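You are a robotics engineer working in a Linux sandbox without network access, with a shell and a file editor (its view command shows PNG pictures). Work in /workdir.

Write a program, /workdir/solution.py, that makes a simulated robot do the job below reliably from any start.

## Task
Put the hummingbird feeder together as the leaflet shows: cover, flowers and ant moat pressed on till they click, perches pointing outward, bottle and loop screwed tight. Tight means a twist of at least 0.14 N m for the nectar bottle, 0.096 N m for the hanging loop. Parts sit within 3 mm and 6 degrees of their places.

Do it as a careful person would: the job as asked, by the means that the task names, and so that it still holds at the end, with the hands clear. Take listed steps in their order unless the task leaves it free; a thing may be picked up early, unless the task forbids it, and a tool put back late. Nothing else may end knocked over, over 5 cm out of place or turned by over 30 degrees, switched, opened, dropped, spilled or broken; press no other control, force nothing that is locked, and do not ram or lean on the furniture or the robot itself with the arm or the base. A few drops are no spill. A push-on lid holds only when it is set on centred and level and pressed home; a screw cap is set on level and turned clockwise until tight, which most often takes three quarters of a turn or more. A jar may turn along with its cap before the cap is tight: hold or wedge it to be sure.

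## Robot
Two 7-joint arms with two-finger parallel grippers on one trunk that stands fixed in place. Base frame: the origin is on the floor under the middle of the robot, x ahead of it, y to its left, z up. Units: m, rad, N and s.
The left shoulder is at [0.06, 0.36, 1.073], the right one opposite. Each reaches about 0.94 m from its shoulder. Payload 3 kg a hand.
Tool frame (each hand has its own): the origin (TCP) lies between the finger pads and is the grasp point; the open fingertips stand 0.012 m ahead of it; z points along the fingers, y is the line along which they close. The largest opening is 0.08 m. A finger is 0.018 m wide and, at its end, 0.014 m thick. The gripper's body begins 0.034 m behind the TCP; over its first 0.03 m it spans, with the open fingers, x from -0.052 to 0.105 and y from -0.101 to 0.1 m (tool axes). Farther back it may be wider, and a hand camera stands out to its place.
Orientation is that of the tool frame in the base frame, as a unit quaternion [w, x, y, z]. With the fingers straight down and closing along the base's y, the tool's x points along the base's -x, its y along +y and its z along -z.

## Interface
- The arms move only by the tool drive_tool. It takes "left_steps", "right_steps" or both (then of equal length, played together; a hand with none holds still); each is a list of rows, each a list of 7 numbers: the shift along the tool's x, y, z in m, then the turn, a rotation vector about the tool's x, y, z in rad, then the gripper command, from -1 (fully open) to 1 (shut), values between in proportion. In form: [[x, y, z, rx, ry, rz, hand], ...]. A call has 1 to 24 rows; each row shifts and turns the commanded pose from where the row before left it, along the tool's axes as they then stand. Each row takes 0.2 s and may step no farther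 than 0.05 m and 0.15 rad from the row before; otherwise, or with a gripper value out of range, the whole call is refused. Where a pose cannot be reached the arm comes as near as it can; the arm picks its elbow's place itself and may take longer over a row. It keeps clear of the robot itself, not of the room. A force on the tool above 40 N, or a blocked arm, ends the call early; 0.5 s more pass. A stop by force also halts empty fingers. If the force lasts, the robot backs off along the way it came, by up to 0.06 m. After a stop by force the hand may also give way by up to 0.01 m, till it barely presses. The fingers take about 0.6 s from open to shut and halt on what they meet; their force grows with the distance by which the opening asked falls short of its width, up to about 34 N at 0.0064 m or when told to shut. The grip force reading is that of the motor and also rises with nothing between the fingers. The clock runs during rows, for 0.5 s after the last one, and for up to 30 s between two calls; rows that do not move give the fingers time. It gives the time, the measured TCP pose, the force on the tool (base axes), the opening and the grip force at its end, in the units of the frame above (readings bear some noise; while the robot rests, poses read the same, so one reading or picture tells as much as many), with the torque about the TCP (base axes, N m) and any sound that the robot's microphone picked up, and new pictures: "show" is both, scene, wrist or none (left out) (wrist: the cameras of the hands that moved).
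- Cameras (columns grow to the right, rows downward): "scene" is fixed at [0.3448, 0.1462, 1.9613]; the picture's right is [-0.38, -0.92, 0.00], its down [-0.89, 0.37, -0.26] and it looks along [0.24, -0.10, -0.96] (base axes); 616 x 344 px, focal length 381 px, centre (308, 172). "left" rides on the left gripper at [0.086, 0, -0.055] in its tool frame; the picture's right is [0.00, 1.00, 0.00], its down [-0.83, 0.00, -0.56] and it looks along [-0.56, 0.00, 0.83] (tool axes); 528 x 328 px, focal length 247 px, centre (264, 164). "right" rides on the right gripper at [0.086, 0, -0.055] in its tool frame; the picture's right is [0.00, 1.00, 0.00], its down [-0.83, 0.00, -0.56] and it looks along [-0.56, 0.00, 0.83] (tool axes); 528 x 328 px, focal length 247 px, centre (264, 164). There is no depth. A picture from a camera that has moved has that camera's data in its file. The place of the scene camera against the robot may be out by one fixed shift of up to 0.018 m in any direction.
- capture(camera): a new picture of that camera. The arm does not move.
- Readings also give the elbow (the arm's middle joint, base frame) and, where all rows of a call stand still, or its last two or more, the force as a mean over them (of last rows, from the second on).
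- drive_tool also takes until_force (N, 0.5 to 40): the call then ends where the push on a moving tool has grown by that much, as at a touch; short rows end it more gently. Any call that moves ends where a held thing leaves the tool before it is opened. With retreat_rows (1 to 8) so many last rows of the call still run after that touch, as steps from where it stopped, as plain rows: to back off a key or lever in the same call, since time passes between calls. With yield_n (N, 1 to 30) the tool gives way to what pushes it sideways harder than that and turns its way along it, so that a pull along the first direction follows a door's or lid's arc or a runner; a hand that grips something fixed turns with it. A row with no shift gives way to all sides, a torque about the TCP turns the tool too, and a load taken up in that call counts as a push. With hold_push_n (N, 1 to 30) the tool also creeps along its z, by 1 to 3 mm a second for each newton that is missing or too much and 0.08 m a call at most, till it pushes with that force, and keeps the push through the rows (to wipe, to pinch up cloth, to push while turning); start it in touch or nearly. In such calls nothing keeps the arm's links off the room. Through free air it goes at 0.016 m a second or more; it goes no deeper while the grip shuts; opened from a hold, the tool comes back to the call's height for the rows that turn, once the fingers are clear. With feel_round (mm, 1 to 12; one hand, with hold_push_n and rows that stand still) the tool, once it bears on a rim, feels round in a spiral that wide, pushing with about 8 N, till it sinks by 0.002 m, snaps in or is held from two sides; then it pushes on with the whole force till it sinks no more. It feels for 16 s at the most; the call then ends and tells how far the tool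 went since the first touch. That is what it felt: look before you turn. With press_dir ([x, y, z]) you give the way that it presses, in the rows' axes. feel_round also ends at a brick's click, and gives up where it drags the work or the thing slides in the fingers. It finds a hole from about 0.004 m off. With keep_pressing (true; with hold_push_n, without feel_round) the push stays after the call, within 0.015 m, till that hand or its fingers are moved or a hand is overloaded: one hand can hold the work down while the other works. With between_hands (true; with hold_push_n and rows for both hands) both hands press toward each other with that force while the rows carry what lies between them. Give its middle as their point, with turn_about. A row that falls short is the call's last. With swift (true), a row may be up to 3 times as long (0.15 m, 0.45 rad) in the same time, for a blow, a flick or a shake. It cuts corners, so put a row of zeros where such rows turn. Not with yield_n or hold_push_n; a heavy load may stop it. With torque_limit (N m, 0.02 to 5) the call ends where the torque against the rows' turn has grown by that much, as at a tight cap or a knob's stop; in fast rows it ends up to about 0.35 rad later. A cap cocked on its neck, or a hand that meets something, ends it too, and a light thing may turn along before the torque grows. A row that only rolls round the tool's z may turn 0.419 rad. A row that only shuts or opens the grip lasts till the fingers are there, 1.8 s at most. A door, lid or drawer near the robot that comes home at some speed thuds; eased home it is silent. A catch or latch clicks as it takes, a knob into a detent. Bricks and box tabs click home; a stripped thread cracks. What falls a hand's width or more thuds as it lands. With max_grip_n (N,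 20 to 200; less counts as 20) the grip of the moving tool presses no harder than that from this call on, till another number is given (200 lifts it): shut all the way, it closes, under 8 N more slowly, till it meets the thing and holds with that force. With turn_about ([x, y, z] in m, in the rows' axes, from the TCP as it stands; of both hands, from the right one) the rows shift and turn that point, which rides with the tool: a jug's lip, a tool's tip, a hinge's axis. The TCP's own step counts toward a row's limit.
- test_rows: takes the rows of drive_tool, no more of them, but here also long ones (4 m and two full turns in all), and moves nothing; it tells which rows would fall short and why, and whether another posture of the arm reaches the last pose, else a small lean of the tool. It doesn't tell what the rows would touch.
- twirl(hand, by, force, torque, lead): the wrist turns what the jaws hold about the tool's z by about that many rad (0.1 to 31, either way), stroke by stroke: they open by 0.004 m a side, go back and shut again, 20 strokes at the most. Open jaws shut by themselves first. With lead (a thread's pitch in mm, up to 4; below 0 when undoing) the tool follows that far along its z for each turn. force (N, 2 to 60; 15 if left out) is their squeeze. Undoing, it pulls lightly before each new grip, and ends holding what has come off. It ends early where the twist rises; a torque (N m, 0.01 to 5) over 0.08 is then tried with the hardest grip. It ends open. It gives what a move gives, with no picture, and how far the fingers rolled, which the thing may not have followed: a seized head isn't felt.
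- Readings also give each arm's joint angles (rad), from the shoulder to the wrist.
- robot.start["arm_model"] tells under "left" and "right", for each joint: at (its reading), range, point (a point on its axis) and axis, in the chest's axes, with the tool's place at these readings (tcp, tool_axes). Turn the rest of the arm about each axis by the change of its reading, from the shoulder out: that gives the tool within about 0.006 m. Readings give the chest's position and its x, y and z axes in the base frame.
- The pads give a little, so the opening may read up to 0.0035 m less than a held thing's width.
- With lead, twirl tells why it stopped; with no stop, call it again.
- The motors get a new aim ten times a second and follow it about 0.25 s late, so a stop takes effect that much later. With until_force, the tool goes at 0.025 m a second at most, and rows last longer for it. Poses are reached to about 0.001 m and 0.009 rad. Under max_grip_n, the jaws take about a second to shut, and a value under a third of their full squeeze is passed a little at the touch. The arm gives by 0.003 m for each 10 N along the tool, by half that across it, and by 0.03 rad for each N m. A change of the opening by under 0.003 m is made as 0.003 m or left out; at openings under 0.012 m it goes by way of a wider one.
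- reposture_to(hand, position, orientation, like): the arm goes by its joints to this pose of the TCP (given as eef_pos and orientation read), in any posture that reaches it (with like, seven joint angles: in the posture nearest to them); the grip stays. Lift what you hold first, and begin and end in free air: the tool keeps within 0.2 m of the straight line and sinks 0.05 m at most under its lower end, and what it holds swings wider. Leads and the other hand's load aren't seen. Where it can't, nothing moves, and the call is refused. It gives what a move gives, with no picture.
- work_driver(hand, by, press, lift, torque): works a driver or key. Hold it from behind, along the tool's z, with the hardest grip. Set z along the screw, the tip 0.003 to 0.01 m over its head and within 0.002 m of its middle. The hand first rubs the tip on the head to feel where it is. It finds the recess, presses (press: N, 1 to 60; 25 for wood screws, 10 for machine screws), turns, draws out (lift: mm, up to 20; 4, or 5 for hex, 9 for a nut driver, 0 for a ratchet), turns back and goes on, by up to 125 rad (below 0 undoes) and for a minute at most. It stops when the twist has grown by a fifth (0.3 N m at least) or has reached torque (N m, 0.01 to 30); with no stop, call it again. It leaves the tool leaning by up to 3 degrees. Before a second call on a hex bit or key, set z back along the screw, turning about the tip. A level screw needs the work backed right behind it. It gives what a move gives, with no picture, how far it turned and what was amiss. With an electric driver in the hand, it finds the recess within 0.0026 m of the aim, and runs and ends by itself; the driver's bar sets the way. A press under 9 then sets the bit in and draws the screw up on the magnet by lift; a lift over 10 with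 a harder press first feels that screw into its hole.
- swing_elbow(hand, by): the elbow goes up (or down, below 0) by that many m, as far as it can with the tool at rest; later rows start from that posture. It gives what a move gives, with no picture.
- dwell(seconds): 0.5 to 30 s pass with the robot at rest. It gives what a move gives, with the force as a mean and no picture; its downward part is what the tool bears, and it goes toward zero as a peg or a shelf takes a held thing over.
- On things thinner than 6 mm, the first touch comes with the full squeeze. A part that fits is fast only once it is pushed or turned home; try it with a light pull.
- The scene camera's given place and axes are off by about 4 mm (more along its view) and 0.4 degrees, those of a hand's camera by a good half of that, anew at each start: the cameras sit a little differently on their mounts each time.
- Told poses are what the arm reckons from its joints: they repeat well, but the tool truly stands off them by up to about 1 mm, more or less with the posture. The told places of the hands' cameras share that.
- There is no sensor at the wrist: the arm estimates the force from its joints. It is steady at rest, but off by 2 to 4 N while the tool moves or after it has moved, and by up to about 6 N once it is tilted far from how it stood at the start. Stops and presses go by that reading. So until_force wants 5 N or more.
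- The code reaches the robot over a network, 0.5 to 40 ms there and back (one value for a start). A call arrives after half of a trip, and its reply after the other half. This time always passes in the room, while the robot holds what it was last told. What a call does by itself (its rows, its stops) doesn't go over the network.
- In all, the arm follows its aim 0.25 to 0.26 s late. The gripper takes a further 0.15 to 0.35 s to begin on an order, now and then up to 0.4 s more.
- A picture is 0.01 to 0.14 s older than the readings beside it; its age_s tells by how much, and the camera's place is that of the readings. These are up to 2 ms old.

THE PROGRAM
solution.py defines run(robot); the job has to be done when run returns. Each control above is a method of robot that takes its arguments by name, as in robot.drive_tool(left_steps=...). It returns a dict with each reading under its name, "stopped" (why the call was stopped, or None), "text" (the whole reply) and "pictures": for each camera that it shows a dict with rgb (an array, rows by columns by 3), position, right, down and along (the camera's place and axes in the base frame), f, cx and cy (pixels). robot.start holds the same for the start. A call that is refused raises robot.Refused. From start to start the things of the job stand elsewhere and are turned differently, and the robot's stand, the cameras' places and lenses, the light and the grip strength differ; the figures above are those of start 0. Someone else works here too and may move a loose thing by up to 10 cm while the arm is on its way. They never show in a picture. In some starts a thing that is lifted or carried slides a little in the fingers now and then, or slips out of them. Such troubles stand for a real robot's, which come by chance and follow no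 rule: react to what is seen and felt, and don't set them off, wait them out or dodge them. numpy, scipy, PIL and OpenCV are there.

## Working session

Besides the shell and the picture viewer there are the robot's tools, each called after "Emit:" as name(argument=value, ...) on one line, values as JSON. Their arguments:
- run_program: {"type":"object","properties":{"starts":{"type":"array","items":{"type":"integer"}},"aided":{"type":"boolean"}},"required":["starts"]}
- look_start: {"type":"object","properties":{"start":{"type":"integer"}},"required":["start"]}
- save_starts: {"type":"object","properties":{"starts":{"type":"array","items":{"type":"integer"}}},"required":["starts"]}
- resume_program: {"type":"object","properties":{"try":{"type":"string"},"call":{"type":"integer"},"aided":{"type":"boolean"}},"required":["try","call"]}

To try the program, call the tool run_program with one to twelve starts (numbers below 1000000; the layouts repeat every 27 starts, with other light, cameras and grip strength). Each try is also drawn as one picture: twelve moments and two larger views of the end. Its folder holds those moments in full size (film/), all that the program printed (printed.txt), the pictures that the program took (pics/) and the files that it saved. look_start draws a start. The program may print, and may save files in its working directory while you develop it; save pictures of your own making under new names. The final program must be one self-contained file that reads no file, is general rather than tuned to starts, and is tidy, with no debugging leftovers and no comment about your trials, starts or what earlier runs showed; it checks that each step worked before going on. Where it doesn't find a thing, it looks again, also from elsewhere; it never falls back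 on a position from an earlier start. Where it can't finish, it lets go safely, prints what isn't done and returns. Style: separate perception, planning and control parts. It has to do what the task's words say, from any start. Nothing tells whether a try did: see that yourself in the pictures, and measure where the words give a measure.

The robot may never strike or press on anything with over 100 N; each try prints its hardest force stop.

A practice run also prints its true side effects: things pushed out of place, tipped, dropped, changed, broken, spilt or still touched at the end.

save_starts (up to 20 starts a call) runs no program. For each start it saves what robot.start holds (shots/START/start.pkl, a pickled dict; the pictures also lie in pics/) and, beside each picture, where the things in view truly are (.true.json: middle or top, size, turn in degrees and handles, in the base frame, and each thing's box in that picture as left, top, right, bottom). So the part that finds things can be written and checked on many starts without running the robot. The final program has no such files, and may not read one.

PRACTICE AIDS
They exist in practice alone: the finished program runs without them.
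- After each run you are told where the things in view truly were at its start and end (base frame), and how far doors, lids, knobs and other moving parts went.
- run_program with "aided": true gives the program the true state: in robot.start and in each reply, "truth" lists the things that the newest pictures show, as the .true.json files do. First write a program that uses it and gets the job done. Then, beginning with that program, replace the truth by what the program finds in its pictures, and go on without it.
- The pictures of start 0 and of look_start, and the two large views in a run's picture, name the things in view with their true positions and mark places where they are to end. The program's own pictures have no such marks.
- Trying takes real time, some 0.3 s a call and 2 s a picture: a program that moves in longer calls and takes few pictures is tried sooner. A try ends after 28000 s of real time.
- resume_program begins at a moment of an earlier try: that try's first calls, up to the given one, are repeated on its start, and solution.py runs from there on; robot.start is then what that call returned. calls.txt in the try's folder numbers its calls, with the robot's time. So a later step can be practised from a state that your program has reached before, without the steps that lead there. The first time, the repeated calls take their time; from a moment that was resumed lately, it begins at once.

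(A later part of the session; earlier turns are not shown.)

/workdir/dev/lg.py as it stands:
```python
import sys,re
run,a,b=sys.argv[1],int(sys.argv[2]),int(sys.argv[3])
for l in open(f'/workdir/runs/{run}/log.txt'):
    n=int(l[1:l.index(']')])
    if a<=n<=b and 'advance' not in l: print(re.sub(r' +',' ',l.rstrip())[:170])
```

```bash
cd /workdir/dev && cat src/50_job.py
```

```text
Load = namedtuple("Load", "arm part grasp origin")      # the origin is the tool's pose at the pick


class Job:
    # Places of a hand from its shoulder: ahead, inward, up.
    STATIONS = ((0.42, -0.04, 0.10), (0.60, -0.04, 0.14), (0.60, 0.21, 0.14), (0.42, 0.21, 0.10))
    MORE_STATIONS = ((0.33, 0.08, 0.16), (0.50, -0.12, 0.18), (0.66, 0.08, 0.15), (0.52, 0.36, 0.16))
    PARKING = (0.36, -0.05, 0.09)
    MOST_SETBACKS = 12      # while one part is put in its place
    MOST_STEPS = 200
    MOST_SKEW = 2.5         # that is left to a perch

    def __init__(self, robot):
        self.arms = {side: Arm(robot, side) for side in ("left", "right")}
        self.scene = self.planner = self.load = None
        self.active = None      # the arm that is out of its parking place
        self.witness = None     # the arm that has just measured the feeder
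        self.screwed = 0.0      # how far the part that was last put on has been screwed
        self.tight = []
        self.trimmed = []       # the perches that have been seen to since the feeder was last touched
        self.spare_turns = 4    # of the feeder, to get at a crooked perch
        self.setbacks = Counter()       # by the number of parts that were in place

    # ------------------------------------------------------------ the order of work

    def assemble(self):
        for _ in range(self.MOST_STEPS):
            try:
                if not self.advance():
                    return
            except Trouble as trouble:
                self.recover(trouble)
        raise Trouble("the work makes no headway")

    def undone(self):
        """The kinds of parts that are not yet all in place and tight."""
        return [kind for kind in KINDS if not self.scene or len(self.scene.fitted(kind)) < kind.count
                or kind in TOP_GRIPS and self.scene.fitted(kind)[0] not in self.tight]

    def advance(self):
        """Does the next step of the leaflet; tells whether there was one."""
        if self.scene is None:
            self.survey()
        if self.scene.site is None:
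            self.scene.site = self.planner.choose_site()
            for loop in self.scene.lying(LOOP):     # from afar it is hard to tell which way it lies
                loop.doubtful = all(apart(loop.middle, arm.reach.shoulder) > 0.8 for arm in self.arms.values())
        doubtful, undone = [part for part in self.scene.loose if part.doubtful], self.undone()
        if doubtful:
            self.inspect(doubtful[0])
        elif undone and self.scene.lying(undone[0]):
            self.carry_out(self.planner.next_move(undone[0]))
        elif undone:
            self.tighten(self.scene.fitted(undone[0])[0])
        elif jolted := [perch for perch in self.scene.fitted(PERCH) if perch not in self.trimmed]:
            self.trim(jolted[0])
        else:
            self.park()
            return False
        return True

    def recover(self, trouble):
        """Empties the hand and takes stock again."""
        stage = len(self.scene.feeder) if self.scene else 0
        while self.setbacks[stage] < self.MOST_SETBACKS:
            self.setbacks[stage] += 1
            print(f"Setback: {trouble}. Looking again.")
            try:
                self.let_go()
                self.survey()
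                return
            except Trouble as further:
                trouble = further
        raise trouble

    def let_go(self):
        """Puts back what is held, opens the hand and draws it away."""
        arm = self.active
        if arm is None:
            return
        arm.play([arm.STILL] * 5)       # emptied fingers take a moment to shut
        if self.load and arm.holds(self.load.grasp.width):
            arm.play(arm.steps([raised(arm.pose, 0.03)]))
            self.travel(arm, raised(self.load.origin, Planner.HOVER))
            arm.feel(self.load.origin, 7, 0.003)
        self.load = None
        arm.set_opening(min(arm.width + 0.012, FULL_OPENING) if arm.opening == 0 else arm.opening)
        if self.scene and arm.pose[2, 3] < self.scene.top.height + 0.24:
            arm.play(arm.steps([backed(arm.pose, 0.05)]))
        self.park()

    # ------------------------------------------------------------ getting about

    def travel(self, arm, goal, opening=None):
        if self.active is not arm:
            self.park()
        self.active = arm
        arm.opening = opening or arm.opening
        if not self.load:
            arm.lift_elbow()
        if self.scene is None:
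            arm.follow(arm.reach.between(arm.pose, goal))
            return
        boxes, carried = gripper_boxes(opening or arm.width), [self.load.part] if self.load else []
        if self.load:
            points = moved(inverse(self.load.grasp.pose), self.load.part.kind.points)
            boxes = np.r_[boxes, [np.c_[points.min(axis=0), points.max(axis=0)]]]
        arm.follow(self.planner.obstacles(*carried).route(arm.reach, arm.pose, goal, boxes, bool(carried)) or [goal])

    def park(self):
        if self.active:
            self.travel(self.active, self.active.reach.station(*self.PARKING), FULL_OPENING)
            self.active.unwind()
        self.active = None

    # ------------------------------------------------------------ looking

    def survey(self):
        """Finds everything from above, and from more places if something is missing."""
        views, self.witness = [], None
        for stations in (self.STATIONS, self.MORE_STATIONS):
            for arm in self.arms.values():
                for station in stations:
                    self.travel(arm, arm.reach.station(*station), FULL_OPENING)
                    views.append(arm.look())
            try:
                if self.scene is None or self.scene.site is None:
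                    self.scene = Scene(find_top(views))
                    self.planner = Planner(self.scene, [arm.reach for arm in self.arms.values()])
            except Trouble:
                if stations is self.MORE_STATIONS:
                    raise
                continue
            self.scene.take_stock(views)
            if not self.scene.missing():
                return
        if self.scene.site is None:
            raise Trouble(f"not in sight: {', '.join(kind.name for kind in self.scene.missing())}")
        self.scene.find_strays(views)

    def look_from(self, arm, poses):
        views = []
        for pose in poses:
            self.travel(arm, pose, FULL_OPENING)
            views.append(arm.look(self.scene.top))
        return views

    def inspect(self, part):
        """Looks at a part from several sides, with the arm that is nearer unless the other sees much more of it."""
        arm, poses = max(((arm, self.planner.viewpoints(arm.reach, part)) for arm in self.arms.values()),
                         key=lambda choice: len(choice[1]) + 2 * choice[0].calibrated
                         - 5 * apart(choice[0].reach.shoulder, part.middle))
        if not arm.calibrated:
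            self.calibrate(arm)
        self.scene.inspect(self.look_from(arm, poses[::2] if len(poses) > 6 else poses), part)

    def calibrate(self, arm):
        """Measures how the camera sits on the hand, and the height of the top, from views all about a part."""
        scene = self.scene
        targets = (scene.fitted(COVER) or scene.fitted(BASE)) + [
            part for part in scene.loose if not (part.doubtful or part.askew or part.kind in (BOTTLE, LOOP))]
        choices = [(part, poses) for part in targets if len(poses := self.planner.viewpoints(arm.reach, part)) >= 5]
        if not choices:
            return False
        target, poses = max(choices, key=lambda choice: len(choice[1]) + 60 * choice[0].kind.radius)
        views = self.look_from(arm, poses)
        with contextlib.suppress(Trouble):      # a camera that is far off its told place fits only all views together
            (scene.measure if target in scene.loose else scene.measure_feeder)(views[0], target)
        fit = fit_outlines(views, [target], scene.others(target), target.pose, (0.01, 0.01, 0.005, 0, 0, 0.05),
                           (8, 8, 5, 3, 2, 2), (0.002,) * 3 + (0.005,) * 3)
        if fit.support < 0.6:
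            raise Trouble(f"the {target.kind.name} is not where it was")
        arm.mount, arm.calibrated = arm.mount @ fit.mount, True
        arm.offset = arm.offset - fit.motion[2, 3] * Z
        return True

    def look_at_feeder(self, arm):
        cover = self.scene.fitted(COVER)[0]
        for view in self.look_from(arm, self.planner.viewpoints(arm.reach, cover)[:1]):
            self.scene.measure_feeder(view, cover)
        self.witness = arm

    def check_load(self, view):
        """Measures how the held part sits between the fingers."""
        arm, part, grasp, _ = self.load
        part.pose = arm.pose @ inverse(grasp.pose)
        part.pose = measure_held(view, part, arm.pose, self.scene.others(part))
        self.load = self.load._replace(grasp=grasp._replace(pose=inverse(part.pose) @ arm.pose))

    # ------------------------------------------------------------ moving a part

    def carry_out(self, move):
        arm, part = self.arms[move.reach.side], move.part
        if not arm.calibrated and self.calibrate(arm):
            return
        if move.seated and part.kind in (BOTTLE, MOAT, LOOP) and self.witness is not arm:   # held, they hide the feeder
            self.look_at_feeder(arm)
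            return
        expected, part.doubtful = part.pose, True       # till the move has come to a good end
        self.travel(arm, backed(expected @ move.grasp.pose, Planner.STANDOFF), move.grasp.opening)
        try:
            self.scene.measure(arm.look(self.scene.top), part)
        except Trouble:
            arm.reach.shunned.append(expected @ move.grasp.pose)
            raise
        if not (within(expected, part.pose, 0.015, 20) and self.planner.allows(move)):
            part.doubtful = False
            return
        if move.grasp.width == 0:
            self.drag(arm, part, move.grasp, (move.goal - expected)[:3, 3])
            return
        self.pick(arm, part, move.grasp)
        self.travel(arm, raised(move.goal @ move.grasp.pose, Planner.HOVER))
        self.witness, self.trimmed = None, []
        if move.seated and part.kind is not BASE:
            self.seat(move.goal)
        else:
            self.lay(move.goal)
        if move.seated:
            self.scene.count_in(part)
            self.screwed = 0.0
        else:
            part.past.append(expected)
        self.release()
        if move.seated:
            self.scene.confirm(arm.look(self.scene.top), part)
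        elif part.askew:        # how it has toppled remains to be seen
            part.pose = part.kind.laid(part.pose, self.scene.top.height)
        else:
            part.pose = part.kind.laid(part.pose, self.scene.top.height)
            self.scene.measure(arm.look(self.scene.top), part)
            part.doubtful = False

    @staticmethod
    def approach(arm, tool, part):
        """Brings the open fingers along the tool's axis round a part."""
        arm.follow([backed(tool, 0.06), backed(tool, 0.035)], exact=True)
        if arm.feel(tool, 8, 0.004) > 0.003 and arm.feel(tool, 8) > 0.003:
            arm.reach.shunned.append(tool)
            raise Trouble(f"something is in the way at the {part.kind.name}")

    @staticmethod
    def drag(arm, part, grasp, shift):
        """Slides a part over the ground with a fingertip that presses on it or is hooked into it."""
        tool = part.pose @ grasp.pose
        arm.follow([backed(raised(tool, 0.015), 0.03), raised(tool, 0.015)], exact=True)
        if arm.press(tool[2, 3], 6) > 0.003:
            arm.press(tool[2, 3], 6)
        arm.slide(shift, pressing=arm.pose[2, 3] > tool[2, 3] - 0.002)
        part.pose = shifted(part.pose, shift / 2)       # how far it has followed remains to be seen
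        arm.follow([raised(arm.pose, 0.02), backed(raised(arm.pose, 0.02), 0.04)])

    def pick(self, arm, part, grasp):
        tool = part.pose @ grasp.pose
        self.approach(arm, tool, part)
        if not arm.grip(grasp.width):
            arm.reach.shunned.append(tool)
            raise Trouble(f"the fingers missed the {part.kind.name}")
        miss = inverse(tool) @ arm.pose     # of this, the pads take out what lies across them
        held = grasp.pose @ frame(miss[:3, 3] * (X + Z), rotation(rotation_vector(miss[:3, :3]) * Y))
        self.load = Load(arm, part, grasp._replace(pose=held), arm.pose)
        arm.follow([raised(arm.pose, 0.02)])

    def lay(self, goal):
        arm, part, grasp, _ = self.load
        tool = goal @ grasp.pose
        arm.follow([raised(tool, 0.03)], exact=True)
        if arm.feel(tool, 6, 0.003) > 0.004 and arm.feel(tool, 7) > 0.014:
            raise Trouble(f"something is in the way of the {part.kind.name}")
        part.pose = goal

    def seat(self, goal):
        """Puts the held part onto the one that takes it, and presses it home if it is one that clicks."""
        arm, part = self.load.arm, self.load.part
        joint = JOINTS[part.kind]
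        onto = self.scene.fitted(joint.onto)[0]
        seat = inverse(onto.pose) @ goal
        for _ in range(3):
            if part.kind is LOOP:       # from higher up, more of the moat shows beside the fingers
                arm.follow([raised(arm.pose, 0.027)])
            view = arm.look(self.scene.top)
            self.check_load(view)
            self.scene.measure_feeder(view, onto, [part])
            goal = onto.pose @ seat
            tool = goal @ self.load.grasp.pose
            if not self.planner.leaves_room(part, arm.reach, tool, self.load.grasp.opening):
                raise Trouble(f"the {part.kind.name} cannot be seated as it is held")
            arm.follow([raised(tool, joint.lead + 0.008)], exact=True)
            if self.insert(arm, tool[2, 3], joint):
                part.pose = goal
                return
            arm.follow([raised(arm.pose, 0.012), raised(tool, Planner.HOVER)])
        raise Trouble(f"the {part.kind.name} does not go on")

    @staticmethod
    def insert(arm, height, joint):
        """Lowers the tool to the height at which the part is home; tells whether the part went on."""
        arm.clicked, rest = False, height + joint.rest
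        if all(arm.press(rest, force) > joint.entry - joint.rest for force in (6, 9)):
            arm.search()
            if arm.pose[2, 3] > height + joint.entry and not arm.clicked:
                return False
        if not joint.clicks:
            if arm.press(rest, 9) > 0.0015:
                arm.press(rest, 16)
            return True
        for force in (14, 21, 28, 34):
            if not arm.clicked:
                arm.press(height, force)
        return arm.clicked

    def release(self):
        arm, _, grasp, _ = self.load
        self.load = None
        arm.set_opening(grasp.opening)
        clear = raised(arm.pose, 0.008)     # level fingers would brush the part below
        arm.follow([clear, clear, backed(clear, 0.045)])

    # ------------------------------------------------------------ screwing

    def tighten(self, part):
        """Screws a part on from above, half a turn at a time."""
        kind, joint, home = part.kind, JOINTS[part.kind], part.position.copy()
        unconfirmed = kind is LOOP      # it is easily knocked off till its thread has taken
        while self.screwed < 360 * (joint.turns + 2):
            arm, tool = self.grip_from_above(part, home, unconfirmed)
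            unconfirmed = False
            try:
                if self.half_turn(arm, part):
                    return
            finally:
                arm.unhand(TOP_GRIPS[kind].opening, joint.press)
                arm.follow([raised(frame(tool[:3, 3], arm.pose[:3, :3]), 0.035)])
        raise Trouble(f"the {kind.name} does not come tight")

    def grip_from_above(self, part, home, unconfirmed):
        """Grips a standing part, a little toward its home lest the feeder creep away; gives the arm and its pose."""
        scene, top_grip = self.scene, TOP_GRIPS[part.kind]
        reach, tool = self.planner.screwing(part, self.active and self.active.reach)
        arm = self.arms[reach.side]
        self.travel(arm, raised(tool, 0.035), top_grip.opening)
        view = arm.look(scene.top)
        scene.measure_feeder(view, scene.feeder[0])
        if unconfirmed:
            scene.confirm(view, part)
        homeward = np.clip(0.6 * (home - part.position), -0.0012, 0.0012)
        tool = shifted(tool, (part.position + homeward - tool[:3, 3]) * (X + Y))
        arm.follow([raised(tool, 0.03)], exact=True)
        if arm.feel(tool, 8, 0.004) > 0.003 and arm.feel(tool, 8) > 0.003:
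            raise Trouble(f"something is in the way at the {part.kind.name}")
        if not arm.grip(top_grip.width):
            raise Trouble(f"the fingers missed the {part.kind.name}")
        return arm, tool

    def half_turn(self, arm, part):
        """Turns the gripped part; tells whether it is tight, as it is when the feeder turns along under the press."""
        scene, joint = self.scene, JOINTS[part.kind]
        top, full = scene.fitted(joint.onto)[0].position[2] + seats(part.kind)[0][2, 3], 360 * joint.turns
        run_up = 15 * int(np.clip((full - 45 - self.screwed) // 15, 0, 12))
        for angle in [run_up] * (run_up > 0) + [15] * (12 - run_up // 15):
            arm.screw(angle, joint.press)
            slip = -scene.measure_feeder(arm.look(scene.top), scene.feeder[0])
            self.screwed += angle - slip
            part.pose = turned(part.pose, slip - angle)
            part.pose[2, 3] = top - joint.depth * min(self.screwed / full, 1)
            if angle == 15 and slip > 6 and arm.bearing > 0.7 * joint.press:
                self.tight.append(part)
                if part.kind is not LOOP or scene.stands_diagonally():
                    return True
        return False

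    # ------------------------------------------------------------ the last touch

    def trim(self, perch):
        """Looks whether a perch, which has some play on its peg, still points straight out; nudges it till it does."""
        scene, shortfalls, way = self.scene, Counter(), None        # of the nudges so far, by their way
        reach, outlook = self.planner.outlook(perch, self.active and self.active.reach)
        for tries_left in reversed(range(7)):
            scene.confirm(*self.look_from(self.arms[reach.side], [outlook]), perch)
            skew = scene.skew(perch)
            shortfalls[way] -= skew
            way = -np.sign(skew)
            if abs(skew) < self.MOST_SKEW or not tries_left or not self.nudge(perch, way, shortfalls[way] - skew):
                break
        self.trimmed.append(perch)
        if abs(skew) > 4.5 and self.spare_turns:     # tightening again brings it round to the arms
            self.spare_turns -= 1
            self.tight, self.trimmed = scene.fitted(BOTTLE), []

    def nudge(self, perch, way, angle):
        """Turns a perch with a fingertip against the end of its bar; tells whether an arm gets there."""
        move = self.planner.nudging(perch, way)
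        if move.cost == math.inf:
            return False
        arm, self.trimmed = self.arms[move.reach.side], []
        if not arm.calibrated:
            self.calibrate(arm)
        self.travel(arm, backed(move.part.pose @ move.grasp.pose, Planner.STANDOFF), move.grasp.opening)
        self.scene.confirm(arm.look(self.scene.top), perch)
        start = perch.pose @ frame(-way * Planner.NUDGE_GAP * Y) @ move.grasp.pose
        self.approach(arm, start, perch)
        arm.play(arm.steps([turned(perch.pose, angle) @ move.grasp.pose], 0.001))
        arm.follow([start, start, backed(start, Planner.STANDOFF)])
        perch.pose = turned(perch.pose, -self.scene.skew(perch))
        return True


def run(robot):
    job = Job(robot)
    try:
        job.assemble()
    except Trouble as trouble:
        undone = ", ".join(kind.name for kind in job.undone())
        print(f"Giving up: {trouble}. Not done: {undone or 'the last check of the perches'}.")
        try:
            job.let_go()
        except Trouble as further:
            print(f"The hands are not clear: {further}.")
    else:
        crooked = any(abs(job.scene.skew(perch)) > 6 for perch in job.scene.fitted(PERCH))
        print("Not done: a perch does not point straight out." if crooked else "The feeder is put together.")
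```

```bash
cd /workdir/dev && python lg.py 043_start31 765 800; echo ------; python lg.py 043_start33 620 640; echo -----; python lg.py 043_start27 612 630
```

```text
[765] feeder base turn 0.2 [ 0.7024 -0.0074 0.8859] err [-0.6 1.6 0.7] yaw -2.2 tilt 0/0 0.84/356
[765] confirm err [-1.2 1.5 1.2] yaw 0.3 tilt 0/0 rel -1.5 0.75/118
[765] trimmed skew -1.5
[765] TRIM [ 0.655 -0.064 0.892] skew 0.5
[769] feeder base turn -0.1 [ 0.7013 -0.0089 0.8859] err [-1.7 0.1 0.7] yaw -2.3 tilt 0/0 0.66/447
[769] confirm err [-1.8 0.5 1.2] yaw 0.3 tilt 0/0 rel 6.6 0.64/147
[771] feeder base turn -0.2 [ 0.7017 -0.0094 0.8859] err [-1.3 -0.4 0.7] yaw -2.5 tilt 0/0 0.65/172
[771] confirm err [-1.4 0.4 1.2] yaw -0.2 tilt 0/0 rel 6.3 0.71/129
[778] nudge True -6.6 right 0.001
[781] feeder base turn -0.0 [ 0.7019 -0.0082 0.8859] err [-1.1 0.8 0.7] yaw -2.6 tilt 0/0 0.68/442
[781] confirm err [-1.3 0.6 1.2] yaw -0.0 tilt 0/0 rel 0.5 0.59/147
[781] trimmed skew 0.5
[781] TRIM [0.644 0.038 0.892] skew -1.3
[782] text ['stopped in row 12 (right hand): the force on the tool passed its limit at 109 N (the readings are from after the stop); the commanded pose is now the measure
[782] ! trim the right arm was stopped: stopped in row 12 (right hand): the force on the tool passed its limit at 109 N (the readings are from after the stop); the comman
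[782] SETBACK the right arm was stopped: stopped in row 12 (right hand): the force on the tool passed its limit at 109 N (the readings are from after the stop); the comma
------
[620] feeder base turn 0.3 [ 0.6185 -0.098 0.884 ] err [ 0.5 -1. -1.1] yaw -0.8 tilt 0/0 0.44/141
[620] confirm err [ 0.8 -0.3 -0.6] yaw -0.1 tilt 0/0 rel 2.7 0.63/100
[627] nudge True -11.1 right 0.04
[629] feeder base turn 0.2 [ 0.6154 -0.0973 0.884 ] err [ 0.4 -0.3 -1.1] yaw -1.7 tilt 0/0 0.62/396
[629] confirm err [ 1.2 -0.5 -0.6] yaw -0.4 tilt 0/0 rel 1.3 0.73/153
[629] trimmed skew 1.3
[629] TRIM [ 0.665 -0.044 0.89 ] skew -2.0
[632] feeder base turn 0.1 [ 0.6157 -0.0972 0.884 ] err [ 0.7 -0.2 -1.1] yaw -1.5 tilt 0/0 0.71/256
[632] confirm err [ 0.8 -0.6 -0.6] yaw 0.0 tilt 0/0 rel -2.4 0.71/108
[632] trimmed skew -2.4
[632] TRIM [ 0.563 -0.047 0.89 ] skew -2.0
[635] feeder base turn -0.1 [ 0.6151 -0.0966 0.884 ] err [ 0.1 0.4 -1.1] yaw -1.6 tilt 0/0 0.78/302
[635] confirm err [ 0.6 -0.5 -0.6] yaw 0.0 tilt 0/0 rel -1.3 1.00/136
[635] trimmed skew -1.3
[635] TRIM [ 0.564 -0.15 0.89 ] skew 0.3
[636] text ['stopped in row 9 (right hand): the force on the tool passed its limit at 64 N (the readings are from after the stop); the commanded pose is now the measured 
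[636] ! trim the right arm was stopped: stopped in row 9 (right hand): the force on the tool passed its limit at 64 N (the readings are from after the stop); the commande
[636] SETBACK the right arm was stopped: stopped in row 9 (right hand): the force on the tool passed its limit at 64 N (the readings are from after the stop); the command
-----
[613] feeder base turn -0.0 [ 0.6595 -0.0865 0.886 ] err [ 0.5 -1.5 0.9] yaw -1.0 tilt 0/0 0.58/235
[613] confirm err [-0. -0.8 1.3] yaw 0.0 tilt 0/0 rel 3.0 0.76/103
[620] nudge True -3.4 right 0.08
[622] feeder base turn -0.0 [ 0.658 -0.0852 0.886 ] err [-1. -0.2 0.9] yaw -1.0 tilt 0/0 0.70/225
[622] confirm err [-0.9 0.6 1.3] yaw -0.2 tilt 0/0 rel -2.2 0.69/105
[622] trimmed skew -2.2
[622] TRIM [ 0.707 -0.032 0.892] skew 0.1
[624] feeder base turn 0.3 [ 0.6583 -0.0842 0.886 ] err [-0.7 0.8 0.9] yaw -0.7 tilt 0/0 0.58/288
[624] confirm err [-0.4 0.8 1.3] yaw 0.2 tilt 0/0 rel -0.1 0.77/133
[624] trimmed skew -0.1
[624] TRIM [ 0.604 -0.036 0.892] skew 0.1
[627] feeder base turn -0.3 [ 0.6573 -0.0839 0.886 ] err [-1.7 1.1 0.9] yaw -1.1 tilt 0/0 0.78/274
[627] confirm err [-0.3 0.3 1.3] yaw -0.1 tilt 0/0 rel 0.0 0.97/128
[627] trimmed skew 0.0
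[627] TRIM [ 0.608 -0.138 0.892] skew 1.4
[628] text ['stopped in row 12 (right hand): the force on the tool passed its limit at 51 N (the readings are from after the stop); the commanded pose is now the measured
[628] ! trim the right arm was stopped: stopped in row 12 (right hand): the force on the tool passed its limit at 51 N (the readings are from after the stop); the command
[628] SETBACK the right arm was stopped: stopped in row 12 (right hand): the force on the tool passed its limit at 51 N (the readings are from after the stop); the comman
```

```bash
cd /workdir/dev && cat src/40_control.py; cat src/00_geometry.py
```

```text
# ======================================================================================
# Control
# ======================================================================================

class Arm:
    """One arm with its gripper and its camera."""

    GIVE = 0.0003       # along the tool, for each newton
    STILL = [0.0] * 6

    def __init__(self, robot, side):
        self.robot, self.side, self.reach = robot, side, Reach(robot.start, side)
        self.reading = robot.start
        self.opening = FULL_OPENING     # as asked of the gripper
        self.clicked = False            # whether a click was heard since this was last cleared
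        self.calibrated = False
        self.mount = np.eye(4)          # the camera's true pose in its told frame
        self.offset = np.zeros(3)       # from told positions to those of the scene

    @property
    def pose(self):
        w, *xyz = self.reading[f"{self.side}_orientation"]
        return frame(self.reading[f"{self.side}_eef_pos"] + self.offset, Rotation.from_quat([*xyz, w]).as_matrix())

    @property
    def width(self):
        return self.reading[f"{self.side}_width"]

    @property
    def bearing(self):
        """The upward force on the tool."""
        return self.reading[f"{self.side}_wrist_force"][2]

    def look(self, top=None):
        picture = self.robot.capture(camera=self.side)["pictures"][self.side]
        axes = Rotation.from_matrix(np.c_[picture["right"], picture["down"], picture["along"]]).as_matrix()
        view = View(picture["rgb"], picture["f"], (picture["cx"], picture["cy"]),
                    frame(picture["position"] + self.offset, axes) @ self.mount,
                    [moved(self.pose, shape) for shape in finger_shapes(self.width)])
        if top:
            view.balance_on(top)
        return view

    def play(self, steps, openings=None, **options):
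        """Runs steps of the tool, each with an opening of the fingers; tells why they were stopped, if they were."""
        rows = [[*map(float, step), float(np.clip(1 - 2 * opening / FULL_OPENING, -1, 1))]
                for step, opening in zip(steps, openings or itertools.repeat(self.opening))]
        for k in range(0, len(rows), 24):
            try:
                self.reading = self.robot.drive_tool(**{f"{self.side}_steps": rows[k:k + 24]}, **options)
            except self.robot.Refused as refusal:
                raise Trouble(f"a move was refused: {refusal}") from refusal
            self.clicked |= "snap" in self.reading["text"]
            if stop := self.reading["stopped"]:
                if "left the tool" in stop:
                    raise Trouble(f"a part has slipped out of the {self.side} hand")
                return stop
        return None

    def steps(self, path, length=0.049):
        steps = []
        for start, goal in itertools.pairwise([self.pose, *path]):
            change = inverse(start) @ goal
            shift, spin = change[:3, 3], rotation_vector(change[:3, :3])
            count = math.ceil(max(np.linalg.norm(shift) / length, np.linalg.norm(spin) / 0.148, 1))
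            steps += [[*shift @ rotation(spin * k / count) / count, *spin / count] for k in range(count)]
        return steps

    def follow(self, path, exact=False):
        """Goes through free air along poses, and corrects what is left at the last."""
        goal, tolerance = path[-1], (0.0003, 0.25) if exact else (0.003, 1.5)
        for _ in range(4):
            if stop := self.play(self.steps(path)):
                raise Trouble(f"the {self.side} arm was stopped: {stop}")
            path = [goal]
            if within(self.pose, goal, *tolerance):
                return
        if not within(self.pose, goal, 0.003, 1.5):
            self.reach.shunned.append(goal)
            raise Trouble(f"the {self.side} arm falls short of its goal")

    def lift_elbow(self):
        """Brings the elbow back up if it has wandered aside."""
        pose = self.pose
        if np.linalg.norm(self.reach.posture(pose[:3, 3], pose[:3, 2]).elbow - self.reading[f"{self.side}_elbow"]) > 0.07:
            with contextlib.suppress(self.robot.Refused):
                self.reading = self.robot.swing_elbow(hand=self.side, by=0.3)

    def unwind(self):
        """Takes the arm back to its first posture if its shoulder has wound up."""
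        first, now = (reading[f"{self.side}_joint angles"] for reading in (self.robot.start, self.reading))
        if abs(now[0] - first[0]) > 1.2:
            with contextlib.suppress(self.robot.Refused):
                self.reading = self.robot.reposture_to(
                    hand=self.side, position=list(self.reading[f"{self.side}_eef_pos"]),
                    orientation=list(self.reading[f"{self.side}_orientation"]), like=[*first[:6], now[6]])

    def feel(self, goal, force, length=0.0015):
        """Goes slowly toward a pose till the push has grown by a force; tells how far short of it the tool is."""
        way = unit(goal[:3, 3] - self.pose[:3, 3])
        self.play(self.steps([goal], length), until_force=force)
        return (goal[:3, 3] - self.pose[:3, 3]) @ way

    def press(self, height, force):
        """Pushes straight down with a force, for the tool to end at a height; tells how far over it the tool is."""
        pose = self.pose
        self.feel(raised(pose, height - pose[2, 3] - self.GIVE * (force + 4)), force, 0.001)
        return self.pose[2, 3] - height

    def search(self):
        """Feels round in a spiral, pressing down, till a part that bears on a rim sinks in."""
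        self.play([self.STILL] * 2, hold_push_n=10, feel_round=3, press_dir=(-self.pose[2, :3]).tolist())

    def slide(self, shift, pressing):
        """Moves slowly sideways, pressing down or not."""
        steps = self.steps([shifted(self.pose, shift)], 0.004)
        if pressing:
            self.play([self.STILL] * 3 + steps, hold_push_n=8, press_dir=(-self.pose[2, :3]).tolist())
        else:
            self.play(steps, until_force=12)

    def set_opening(self, opening):
        self.opening = opening
        self.play([self.STILL])

    def close(self, width, opening):
        """Closes the fingers in small steps, so that they meet a thing of some width gently, and on to an opening."""
        openings = [*np.arange(self.opening - 0.0035, max(width - 0.005, opening + 0.003, 0.012), -0.0035), opening]
        self.opening = opening
        self.play([self.STILL] * len(openings), openings)

    def grip(self, width):
        """Shuts the fingers on a thing; tells whether it has about this width."""
        self.close(width, 0)
        return self.holds(width)

    def holds(self, width):
        return max(width - 0.007, 0.0008) < self.width < width + 0.003

    def screw(self, angle, press):
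        """Turns clockwise about the tool's axis while pressing along it."""
        count = math.ceil(max(angle / 11, 4))
        turning = [[0, 0, 0, 0, 0, math.radians(angle) / count]] * count
        if stop := self.play([self.STILL] * 4 + turning, hold_push_n=press):
            raise Trouble(f"the {self.side} arm was stopped: {stop}")

    def unhand(self, opening, press):
        """Lets go after a pressing turn, and takes back what the press has wound up."""
        self.set_opening(opening)
        self.play([[0, 0, -2 * self.GIVE * press - 0.004, 0, 0, 0]])


"""Puts the hummingbird feeder together in the order of its leaflet.

Perception  finds the top, the leaflet and the parts in the hand cameras' pictures.
Planning    chooses grasps, places and ways that the arms reach and that touch nothing else.
Control     moves the arms, picks, presses and screws, and checks every step.

Lengths are in metres and angles in degrees. A pose is a 4 x 4 matrix.
"""
import contextlib
import itertools
import math
from collections import Counter, namedtuple
from functools import cache, cached_property

import cv2
import numpy as np
from scipy.spatial import ConvexHull, KDTree
from scipy.spatial.transform import Rotation

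# ======================================================================================
# Geometry
# ======================================================================================

X, Y, Z = np.eye(3)


def frame(position=(0, 0, 0), axes=np.eye(3)):
    pose = np.eye(4)
    pose[:3, :3], pose[:3, 3] = axes, position
    return pose


def rotation(vector):
    """The rotation matrix of a rotation vector given in rad."""
    return cv2.Rodrigues(np.asarray(vector, float))[0]


def rotation_vector(axes):
    return Rotation.from_matrix(axes).as_rotvec()


def turn(axis, angle):
    return frame(axes=rotation(axis * math.radians(angle)))


def inverse(pose):
    return np.linalg.inv(pose)


def moved(pose, points):
    return points @ pose[:3, :3].T + pose[:3, 3]


def shifted(pose, shift):
    return frame(shift) @ pose


def raised(pose, height):
    return shifted(pose, height * Z)


def turned(pose, angle, centre=None):
    """The pose turned about the vertical through a centre, by default its own origin."""
    centre = pose[:3, 3] if centre is None else centre
    return frame(centre) @ turn(Z, angle) @ frame(-centre) @ pose


def azimuth(vector):
    return math.degrees(math.atan2(vector[1], vector[0]))


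def polar(radius, angle):
    return radius * np.array([math.cos(math.radians(angle)), math.sin(math.radians(angle)), 0])


def wrapped(angle, period=360):
    return (angle + period / 2) % period - period / 2


def unit(vector):
    return vector / max(np.linalg.norm(vector), 1e-12)


def angle_between(a, b):
    return math.degrees(math.acos(np.clip(unit(a) @ unit(b), -1, 1)))


def apart(a, b):
    """The horizontal distance between two points."""
    return math.hypot(a[0] - b[0], a[1] - b[1])


def within(pose, other, distance, angle):
    change = inverse(pose) @ other
    return np.linalg.norm(change[:3, 3]) < distance and np.linalg.norm(rotation_vector(change[:3, :3])) < math.radians(angle)


def box(xs, ys, zs):
    return np.array(list(itertools.product(xs, ys, zs)), float)


def lathe(profile, sides=48):
    """Points on the rings (radius, height) of a body of revolution."""
    a = np.arange(sides) * 2 * np.pi / sides
    return np.vstack([np.c_[r * np.cos(a), r * np.sin(a), np.full(sides, z)] for r, z in profile])


def capsule(a, b, radius):
    k = np.arange(48) + 0.5
    z = 1 - k / 24
    ball = radius * np.c_[np.sqrt(1 - z * z) * np.cos(2.4 * k), np.sqrt(1 - z * z) * np.sin(2.4 * k), z]
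    return np.vstack([ball + a, ball + b])


def around(points, count):
    return [moved(turn(Z, 360 * k / count), points) for k in range(count)]
```

```bash
cd /workdir/dev && sed -n 1,330p src/30_planning.py
```

```text
# ======================================================================================
# Planning
# ======================================================================================

def tool_pose(point, facing, pitch=0, roll=0):
    """The tool pointing down with its camera toward an azimuth; a pitch raises the camera's side."""
    return frame(point) @ turn(Z, facing) @ turn(X, roll) @ turn(Y, -pitch) @ turn(X, 180)


def backed(pose, distance):
    return pose @ frame(-distance * Z)


# ---------------------------------------------------------------- what an arm reaches

Posture = namedtuple("Posture", "stretch bend twist outward wrist elbow")


class Reach:
    """The geometry of an arm that holds its elbow up."""

    UPPER_ARM, FOREARM, WRIST_OFFSET, HAND = 0.3266, 0.3928, 0.088, 0.207
    FOREARM_DIP = math.radians(12.1)
    STRETCH = 0.712         # the most from the shoulder to the wrist
    CROSSING = 0.18         # how far a hand goes over to the other arm's side

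    def __init__(self, start, side):
        model = start["arm_model"][side]
        self.side, self.sign = side, 1 if side == "left" else -1
        self.shoulder = np.add(start["chest position"], model["point"][0])
        way = -np.sign(np.dot(model["axis"][6], model["tool_axes"][2]))
        self.rolls = np.sort(way * np.degrees(model["range"][6])) + (12, -12)
        self.shunned = []   # poses at which something went wrong

    def posture(self, tip, pointing):
        flange = tip - self.HAND * pointing
        forearm = unit((flange - self.shoulder) * (1, 1, 0))
        for _ in range(4):
            outward = unit(forearm - (forearm @ pointing) * pointing)
            wrist = flange - self.WRIST_OFFSET * outward
            span = wrist - self.shoulder
            stretch = math.hypot(*span)
            cosine = (self.FOREARM ** 2 + stretch ** 2 - self.UPPER_ARM ** 2) / (2 * self.FOREARM * stretch)
            pitch = math.asin(span[2] / stretch) - math.acos(min(cosine, 1))
            heading = polar(1, azimuth(span))
            forearm = heading * math.cos(pitch - self.FOREARM_DIP) + Z * math.sin(pitch - self.FOREARM_DIP)
        elbow = wrist - self.FOREARM * (heading * math.cos(pitch) + Z * math.sin(pitch))
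        twist = angle_between(pointing - (pointing @ forearm) * forearm, forearm * forearm[2] - Z)
        steady = angle_between(outward, forearm - (forearm @ pointing) * pointing) < 8
        return Posture(stretch, angle_between(forearm, pointing) * steady, twist, outward, wrist, elbow)

    def roll(self, pose, posture=None):
        """The wrist's roll, anticlockwise seen from behind the tool and 0 with the camera toward the arm."""
        outward = (posture or self.posture(pose[:3, 3], pose[:3, 2])).outward
        roll = math.degrees(math.atan2(-outward @ pose[:3, 1], -outward @ pose[:3, 0]))
        return self.rolls.mean() + wrapped(roll - self.rolls.mean())

    def strain(self, pose, posture=None):
        """A cost that grows toward the arm's limits and is infinite beyond them."""
        posture = posture or self.posture(pose[:3, 3], pose[:3, 2])
        roll = self.roll(pose, posture)
        spare_roll = min(roll - self.rolls[0], self.rolls[1] - roll)
        crossing = -self.sign * min(pose[1, 3], posture.wrist[1], key=lambda y: self.sign * y)
        if not (0.25 < posture.stretch < self.STRETCH and posture.bend > 12 and posture.twist < 125
                and spare_roll > 0 and crossing < self.CROSSING):
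            return math.inf
        return (30 * max(posture.stretch - 0.685, 0) + 0.03 * max(20 - spare_roll, 0) + 0.03 * max(30 - posture.bend, 0)
                + 0.02 * max(posture.twist - 85, 0) + 3 * max(crossing - 0.05, 0)
                + sum(2 for other in self.shunned if within(pose, other, 0.02, 8)))

    def drawn_in(self, pose, height, radius):
        """The pose at no less than a height, moved toward the shoulder till it is within a radius and within reach."""
        pose = raised(pose, max(height - pose[2, 3], 0))
        inward = unit((self.shoulder - pose[:3, 3]) * (1, 1, 0))
        pose = shifted(pose, inward * max(apart(pose[:3, 3], self.shoulder) - radius, 0))
        for _ in range(3):
            excess = self.posture(pose[:3, 3], pose[:3, 2]).stretch - self.STRETCH + 0.006
            pose = shifted(pose, inward * max(excess, 0))
        return pose

    def between(self, start, goal):
        """Poses from one to another, swinging about the shoulder and rolling within the wrist's range."""
        ends = []
        for pose in (start, goal):
            heading = azimuth(pose[:3, 3] - self.shoulder)
            ends.append([heading, apart(pose[:3, 3], self.shoulder), pose[2, 3], self.roll(pose),
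                         *pose[:3, 2] @ turn(Z, heading)[:3, :3]])
        swing, _, _, roll = np.subtract(ends[1], ends[0])[:4]
        sweep = math.hypot(max(abs(swing + roll), abs(roll)), angle_between(start[:3, 2], goal[:3, 2]))
        count = math.ceil(max(np.linalg.norm(goal[:3, 3] - start[:3, 3]) / 0.042, sweep / 7.8, 1))
        path = []
        for heading, radius, height, roll, *pointing in np.linspace(*ends, count + 1)[1:-1]:
            tip = self.shoulder * (1, 1, 0) + polar(radius, heading) + height * Z
            pointing = unit(turn(Z, heading)[:3, :3] @ pointing)
            camera_side = turn(pointing, -roll)[:3, :3] @ -self.posture(tip, pointing).outward
            path.append(frame(tip, np.c_[camera_side, np.cross(pointing, camera_side), pointing]))
        return path + [goal]

    def station(self, ahead, inward, up):
        """A pose with the fingers down and the camera looking ahead, given from the shoulder."""
        return tool_pose(self.shoulder + (ahead, -self.sign * inward, up), 180)


# ---------------------------------------------------------------- what is in the way

def box_distances(points, boxes):
    """The distance of each point from each box."""
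    outside = np.abs(points - boxes.mean(axis=2)[:, None]) - np.ptp(boxes, axis=2)[:, None] / 2
    return np.sqrt((np.maximum(outside, 0) ** 2).sum(axis=2))


def box_bounds(pose, boxes):
    """The lowest and the highest coordinates of each box that rides with a pose."""
    middles, halves = moved(pose, boxes.mean(axis=2)), np.ptp(boxes, axis=2) / 2 @ np.abs(pose[:3, :3]).T
    return middles - halves, middles + halves


class Obstacles:
    """The top, the walls, the leaflet and some parts. Gaps are what is left beyond a safe margin."""

    RIGHT_ROOM, LEFT_ROOM = 0.15, 0.45      # beyond the ends of the top

    def __init__(self, top, parts):
        clouds = [top.leaflet_cloud, *(part.cloud for part in parts)]
        self.top, self.points = top, np.vstack(clouds)
        self.margins = np.where(np.arange(len(self.points)) < len(clouds[0]), 0.003, 0.001)
        self.holes = [(part.position, radius) for part in parts for kind, lid, radius in ((BASE, COVER, 0.07), (COVER, BOTTLE, 0.04))
                      if part.kind is kind and not any(other.kind is lid and apart(other.position, part.position) < 0.01
                                                       for other in parts)]
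        self.tall = self.points[self.points[:, 2] > top.height + 0.06]

    def gaps(self, pose, posture, boxes):
        """The gaps of a hand made of boxes: to the things and walls, and to the top."""
        margins = np.where(np.arange(len(boxes)) < 4, 0.0005, 0.003)
        local = (self.points - pose[:3, 3]) @ pose[:3, :3]
        near = ((local > boxes[..., 0].min(axis=0) - 0.03) & (local < boxes[..., 1].max(axis=0) + 0.03)).all(axis=1)
        gap = (box_distances(local[near], boxes) - self.margins[near] - margins[:, None]).min(initial=0.03)

        low, high = box_bounds(inverse(self.top.pose) @ pose, boxes)
        low, high = (low - margins[:, None]).min(axis=0), (high + margins[:, None]).max(axis=0)
        gap = min(gap, self.top.size[0] + Top.WALL_GAP - 0.002 - high[0], low[1] + self.RIGHT_ROOM,
                  self.top.size[1] + self.LEFT_ROOM - high[1])

        axle = 0.07 * np.cross(pose[:3, 2], posture.outward)
        for a, b, radius in ((posture.wrist - axle, posture.wrist + axle, 0.065), (posture.wrist, posture.elbow, 0.08)):
            along = np.clip((self.tall - a) @ (b - a) / ((b - a) @ (b - a)), 0, 1)
            gap = min(gap, np.linalg.norm(self.tall - a - along[:, None] * (b - a), axis=1).min() - radius)
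        return gap, low[2]

    def cost(self, reach, poses, opening):
        """The cost of the worst of some poses of a hand; infinite if one is out of reach or touches something."""
        postures, strain, tightness = [], 0, 0
        for pose in poses:
            postures.append(reach.posture(pose[:3, 3], pose[:3, 2]))
            strain = max(strain, reach.strain(pose, postures[-1]))
            if strain == math.inf:
                return strain
        boxes = gripper_boxes(opening)
        for pose, posture in zip(poses, postures):
            gap, floor_gap = self.gaps(pose, posture, boxes)
            if min(gap, floor_gap) < 0:
                return math.inf
            tightness = max(tightness, 200 * (0.007 - gap))
        return strain + tightness

    def detours(self, start, goal):
        """The corners of ways that bend round the hole next to the goal, the shorter first."""
        ways = []
        for centre, radius in (hole for hole in self.holes if apart(hole[0], goal[:3, 3]) < hole[1] + 0.04):
            first, last = (azimuth(end[:3, 3] - centre) for end in (start, goal))
            aside = math.degrees(math.acos(min((radius + 0.02) / max(apart(centre, start[:3, 3]), 1e-6), 1)))
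            for way in (1, -1):
                angles = last - way * np.arange((way * (last - first)) % 360 - aside, 10, -25)
                ways.append([frame(centre * (X + Y) + polar(radius + 0.02, angle) + goal[2, 3] * Z, goal[:3, :3])
                             for angle in angles])
        return sorted(ways, key=len)

    def route(self, reach, start, goal, boxes, laden=False):
        """A way between two poses, as low as will do; for a laden hand over the top and not over open holes."""
        def gap(pose):
            return min(self.gaps(pose, reach.posture(pose[:3, 3], pose[:3, 2]), boxes))

        def passable(pose, room):
            distances = [np.linalg.norm(pose[:3, 3] - end[:3, 3]) for end in (start, goal)]
            needed = min(room, *(end_gap + 5 * room * distance for end_gap, distance in zip(end_gaps, distances)))
            return (min(distances) < 0.04 or reach.strain(pose) < math.inf) and gap(pose) > needed - 0.002

        def safety(point):
            """0 off the top, 1 over a hole, 2 elsewhere."""
            return (self.top.inset(point) > least_inset) * (2 - any(
                apart(point, centre) < radius < min(apart(end[:3, 3], centre) for end in (start, goal))
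                for centre, radius in self.holes))

        end_gaps = gap(start), gap(goal)
        least_inset = min(0.035, *(self.top.inset(end[:3, 3]) - 0.005 for end in (start, goal)))
        level = max(start[2, 3], goal[2, 3])
        ways = [[]] + [[reach.drawn_in(end, level + rise, radius) for end in (start, goal)] for radius, rise in sorted(
            itertools.product((1, 0.75, 0.67, 0.6, 0.5), (0, 0.03, 0.07, 0.12, 0.18, 0.25)), key=lambda way: way[1] - 0.25 * way[0])]
        ways += self.detours(start, goal) * laden
        for room, care in [(0.02, 2), (0.01, 2), (0.02, 1), (0.01, 1)] * laden + [(0.02, 0), (0.002, 0)]:
            for corners in ways:
                path = []
                for a, b in itertools.pairwise([start, *corners, goal]):
                    if not np.allclose(a, b, atol=1e-4):
                        path += reach.between(a, b) + [b]       # a pose that comes twice keeps the corner from being cut
                if all(safety(pose[:3, 3]) >= care for pose in path) and all(passable(pose, room) for pose in path):
                    return path[:-1]
        raise Trouble("there is no clear way for the arm")


# ---------------------------------------------------------------- grasps

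# The tool's pose is in the part's frame. Only grasps that fit are used to put a part into the feeder.
Grasp = namedtuple("Grasp", "pose opening width cost fits")

# Where a part is gripped as it lies: the point between the pads, the azimuths of the camera, the width there,
# and the least height of the fingertips. A low point is held by the pads' lower corner, so far off their middle.
Hold = namedtuple("Hold", "point facings width tip_height rolls fitting_pitches cost corner",
                  defaults=[(0,), (), 0, 0])
PITCHES, SLIGHT_PITCHES = (0, 10, -10, 20, -20, 30, -27, 38, -33, 46, 54), (0, 10, -10, 20, -20)
ROUND_ROLLS = (0, 15, -15, 28, -28, 38, -38)
HOLDS = {
    BASE: [Hold(polar(0.0608, angle) + 0.0245 * Z, (angle - 90, angle + 90), 0.0025, 0.0155, (0,), PITCHES)
           for angle in range(0, 360, 15) if 25 < angle % 90 < 65],
    PERCH: [Hold((0.001, 0, 0.012), (0,), 0.0138, 0.0025, (0, 14, -14), SLIGHT_PITCHES),
            Hold((0.001, 0, 0.012), (180,), 0.0138, 0.0025, (0, 14, -14), SLIGHT_PITCHES, cost=0.3),
            Hold((0, 0, 0.013), (90, 270), 0.0138, 0.0062, (0, 12, -12), cost=1, corner=0.004),
            Hold((0, 0, 0.012), (16, 32, 148, 164, 196, 212, 328, 344), 0.018, 0.0062, cost=2.5, corner=0.004),
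            Hold((0, 0, 0.013), (58, 74, 106, 122, 238, 254, 286, 302), 0.018, 0.0062, cost=3, corner=0.004)],
    COVER: [Hold(0.021 * Z, range(45, 360, 90), 0.0489, 0.014, (0,), SLIGHT_PITCHES)],
    FLOWER: [Hold(0.0132 * Z, range(18, 360, 36), 0.0258, 0.0035, (0,), SLIGHT_PITCHES)],
    BOTTLE: [Hold((0.024, 0, 0.0277), (0,), 0.0546, 0.003, ROUND_ROLLS, (-27, -20, -10)),
             Hold((0.024, 0, 0.0277), (180,), 0.0546, 0.003, ROUND_ROLLS, cost=0.5),
             Hold((0, 0, 0.0277), (0, 180), 0.0546, 0.003, ROUND_ROLLS),
             Hold((-0.019, 0, 0.0277), (0, 180), 0.0546, 0.003, ROUND_ROLLS, cost=0.4),
             Hold((-0.048, 0, 0.0277), (0, 180), 0.042, 0.003, ROUND_ROLLS, cost=1)],
    MOAT: [Hold(0.02 * Z, range(0, 360, 20), 0.0513, 0.006, (0,), SLIGHT_PITCHES)],
    LOOP: [Hold((-0.0124, 0, 0.0117), (0,), 0.0196, 0.0018, (0,), (-20,)),
           Hold((-0.0130, 0, 0.0125), (180,), 0.0196, 0.0018),
           Hold((0.0062, 0, 0.0064), (0, 180), 0.0276, 0.0014, cost=1, corner=0.005),
           Hold((-0.0125, 0, 0.013), (14, 28, 152, 166, 194, 208, 332, 346), 0.025, 0.007, cost=2, corner=0.005)]}

# Where a part can be pinched however it lies: the point between the pads, the line across them and the width.
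PINCHES = {
    BASE: [(polar(0.0608, angle) + 0.02 * Z, polar(1, angle), 0.0025) for angle in range(45, 360, 90)],
    PERCH: [(0.009 * Z, Y, 0.0138), (0.012 * Z, X, 0.0138), (0.0084 * Z, Z, 0.0166),
            (0.0265 * X + 0.0025 * Z, Y, 0.036), (0.0155 * X + 0.0025 * Z, Y, 0.0045)],
    COVER: [(0.021 * Z, polar(1, angle), 0.0489) for angle in range(0, 180, 15)],
    FLOWER: [(0.007 * Z, Z, 0.0141)] + [(height * Z, polar(1, angle), width) for angle in range(18, 180, 36)
                                        for height, width in ((0.0132, 0.0258), (0.005, 0.0176))],
    BOTTLE: [(height * Z, polar(1, angle), 0.0556) for angle in range(0, 180, 20) for height in (0.045, 0.08)],
    MOAT: [(0.018 * Z, polar(1, angle), 0.0513) for angle in range(0, 180, 20)],
    LOOP: [(0.005 * Z, polar(1, angle), 0.0196) for angle in range(0, 180, 30)] + [
        (RING_HEIGHT * Z, X, 0.028), ((RING_HEIGHT + 0.008) * Z, Y, 0.0052), (0.0197 * Z, Z, 0.0393)]}


def deepest(pose, opening, tip_height, cloud, width=None):
    """A tool's pose drawn back till it clears the ground and a part on it; None if that leaves nothing to hold.

    With a width, the fingers must also be free to close on that width.
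    """
    boxes = gripper_boxes(opening)
    lows = box_bounds(pose, boxes)[0][:, 2]
    least = max(max(tip_height - lows[:2].min(), 0.0045 - lows[2:].min()) / -pose[2, 2], -0.002)
    for back in np.arange(least, 0.0105, 0.002):
        local = moved(inverse(backed(pose, back)), cloud)
        if box_distances(local, boxes[4:7]).min() >= 0.002 and (width is None or min(
                box_distances(local, fingers[:4]).min() for fingers in (boxes, gripper_boxes(width + 0.003))) > 0):
            return backed(pose, back)
    return None


@cache
def grasps(kind):
    """The grasps of a part that lies as it should, the cheapest first."""
    found, cloud = [], moved(kind.rest, kind.cloud)
    for hold in HOLDS[kind]:
        for facing, pitch, roll in itertools.product(hold.facings, PITCHES, hold.rolls):
            opening = hold.width + (0.011 if roll else 0.015)
            pose = tool_pose(hold.point, facing, pitch, roll) @ frame(hold.corner * np.sign(pitch) * X)
            if (pose := deepest(pose, opening, hold.tip_height, cloud)) is not None:
                fits = pitch in hold.fitting_pitches and abs(roll) <= 15 * (kind is BOTTLE)
                cost = hold.cost + 0.03 * abs(pitch + 20 * (fits and kind in (BOTTLE, LOOP))) + 0.05 * abs(roll)
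                found.append(Grasp(inverse(kind.rest) @ pose, opening, hold.width, cost, fits))
    return sorted(found, key=lambda grasp: grasp.cost)


def pinches(part):
    """The grasps of a part that lies any way up, or where the usual ones do not get at it; the cheapest first."""
    grounded = Part(part.kind, raised(part.pose, -moved(part.pose, part.kind.points)[:, 2].min()))
    found, cloud = [], grounded.cloud
    for (point, line, width), way, pitch, offset, back in itertools.product(
            PINCHES[part.kind], (1, -1), PITCHES, (0, 0.005, -0.005), (0, 0.006)):
        across, opening = way * part.pose[:3, :3] @ line, width + 0.011
        roll = angle_between(across, Z) - 90
        pose = tool_pose(moved(grounded.pose, point), azimuth(across) + 90, pitch, roll) @ frame((offset, 0, -back))
        if abs(roll) < 40 and (pose := deepest(pose, opening, 0.0012, cloud, width)) is not None:
            shift = moved(inverse(pose) @ grounded.pose, point)     # of the point from the middle of the pads
            if shift[2] < 0.0105:
                cost = 0.015 * abs(pitch) + 0.04 * abs(roll) + 100 * np.linalg.norm(shift) + (width < 0.006)
                found.append(Grasp(inverse(grounded.pose) @ pose, opening, width, cost, False))
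    return sorted(found, key=lambda grasp: grasp.cost)


def crests(part):
    """The middles of some high, level places of a part."""
    found, cloud, middle = [], part.cloud, part.middle
    for point in sorted(cloud, key=lambda point: apart(point, middle) - 2 * point[2]):
        level = cloud[np.abs(cloud[:, 2] - point[2]) < 0.002]
        for _ in range(3):
            plateau = level[np.linalg.norm((level - point)[:, :2], axis=1) < 0.0101]
            point = np.append(plateau[:, :2].mean(axis=0), plateau[:, 2].max())
        if len(found) < 4 and all(apart(point, crest) > 0.005 for crest in found):
            found.append(point)
    return found


def touches(part):
    """The ways to set a fingertip down on a part, or into the loop's ring, as grasps of no width; the cheapest first."""
    found, cloud, hooked = [], part.cloud, part.kind is LOOP and not part.askew
    points = [moved(part.pose, RING_HEIGHT * Z) - 0.0015 * Z] if hooked else crests(part)
    tips = [(FULL_OPENING, side * 0.047, 0) for side in (1, -1)]        # opening, place across the tool, roll
    tips += [(SHUT, 0.014 * np.sign(roll), roll) for roll in (0, 15, -15, 30, -30) if not hooked]
    facings = range(0, 360, 4 if hooked else 15)
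    for point, (opening, across, roll), facing, pitch in itertools.product(points, tips, facings, PITCHES):
        pose = tool_pose(point, facing, pitch, roll) @ frame((0.009 * np.sign(pitch), -across, -0.012))
        if box_distances(moved(inverse(raised(pose, 0.002)), cloud), gripper_boxes(opening)).min() > 0:
            cost = 0.02 * abs(abs(pitch) - 30 * hooked) + 0.04 * abs(roll) + 80 * apart(point, part.middle) + 10 * opening
            found.append(Grasp(inverse(part.pose) @ pose, opening, 0, cost, False))
    return sorted(found, key=lambda grasp: grasp.cost)
```

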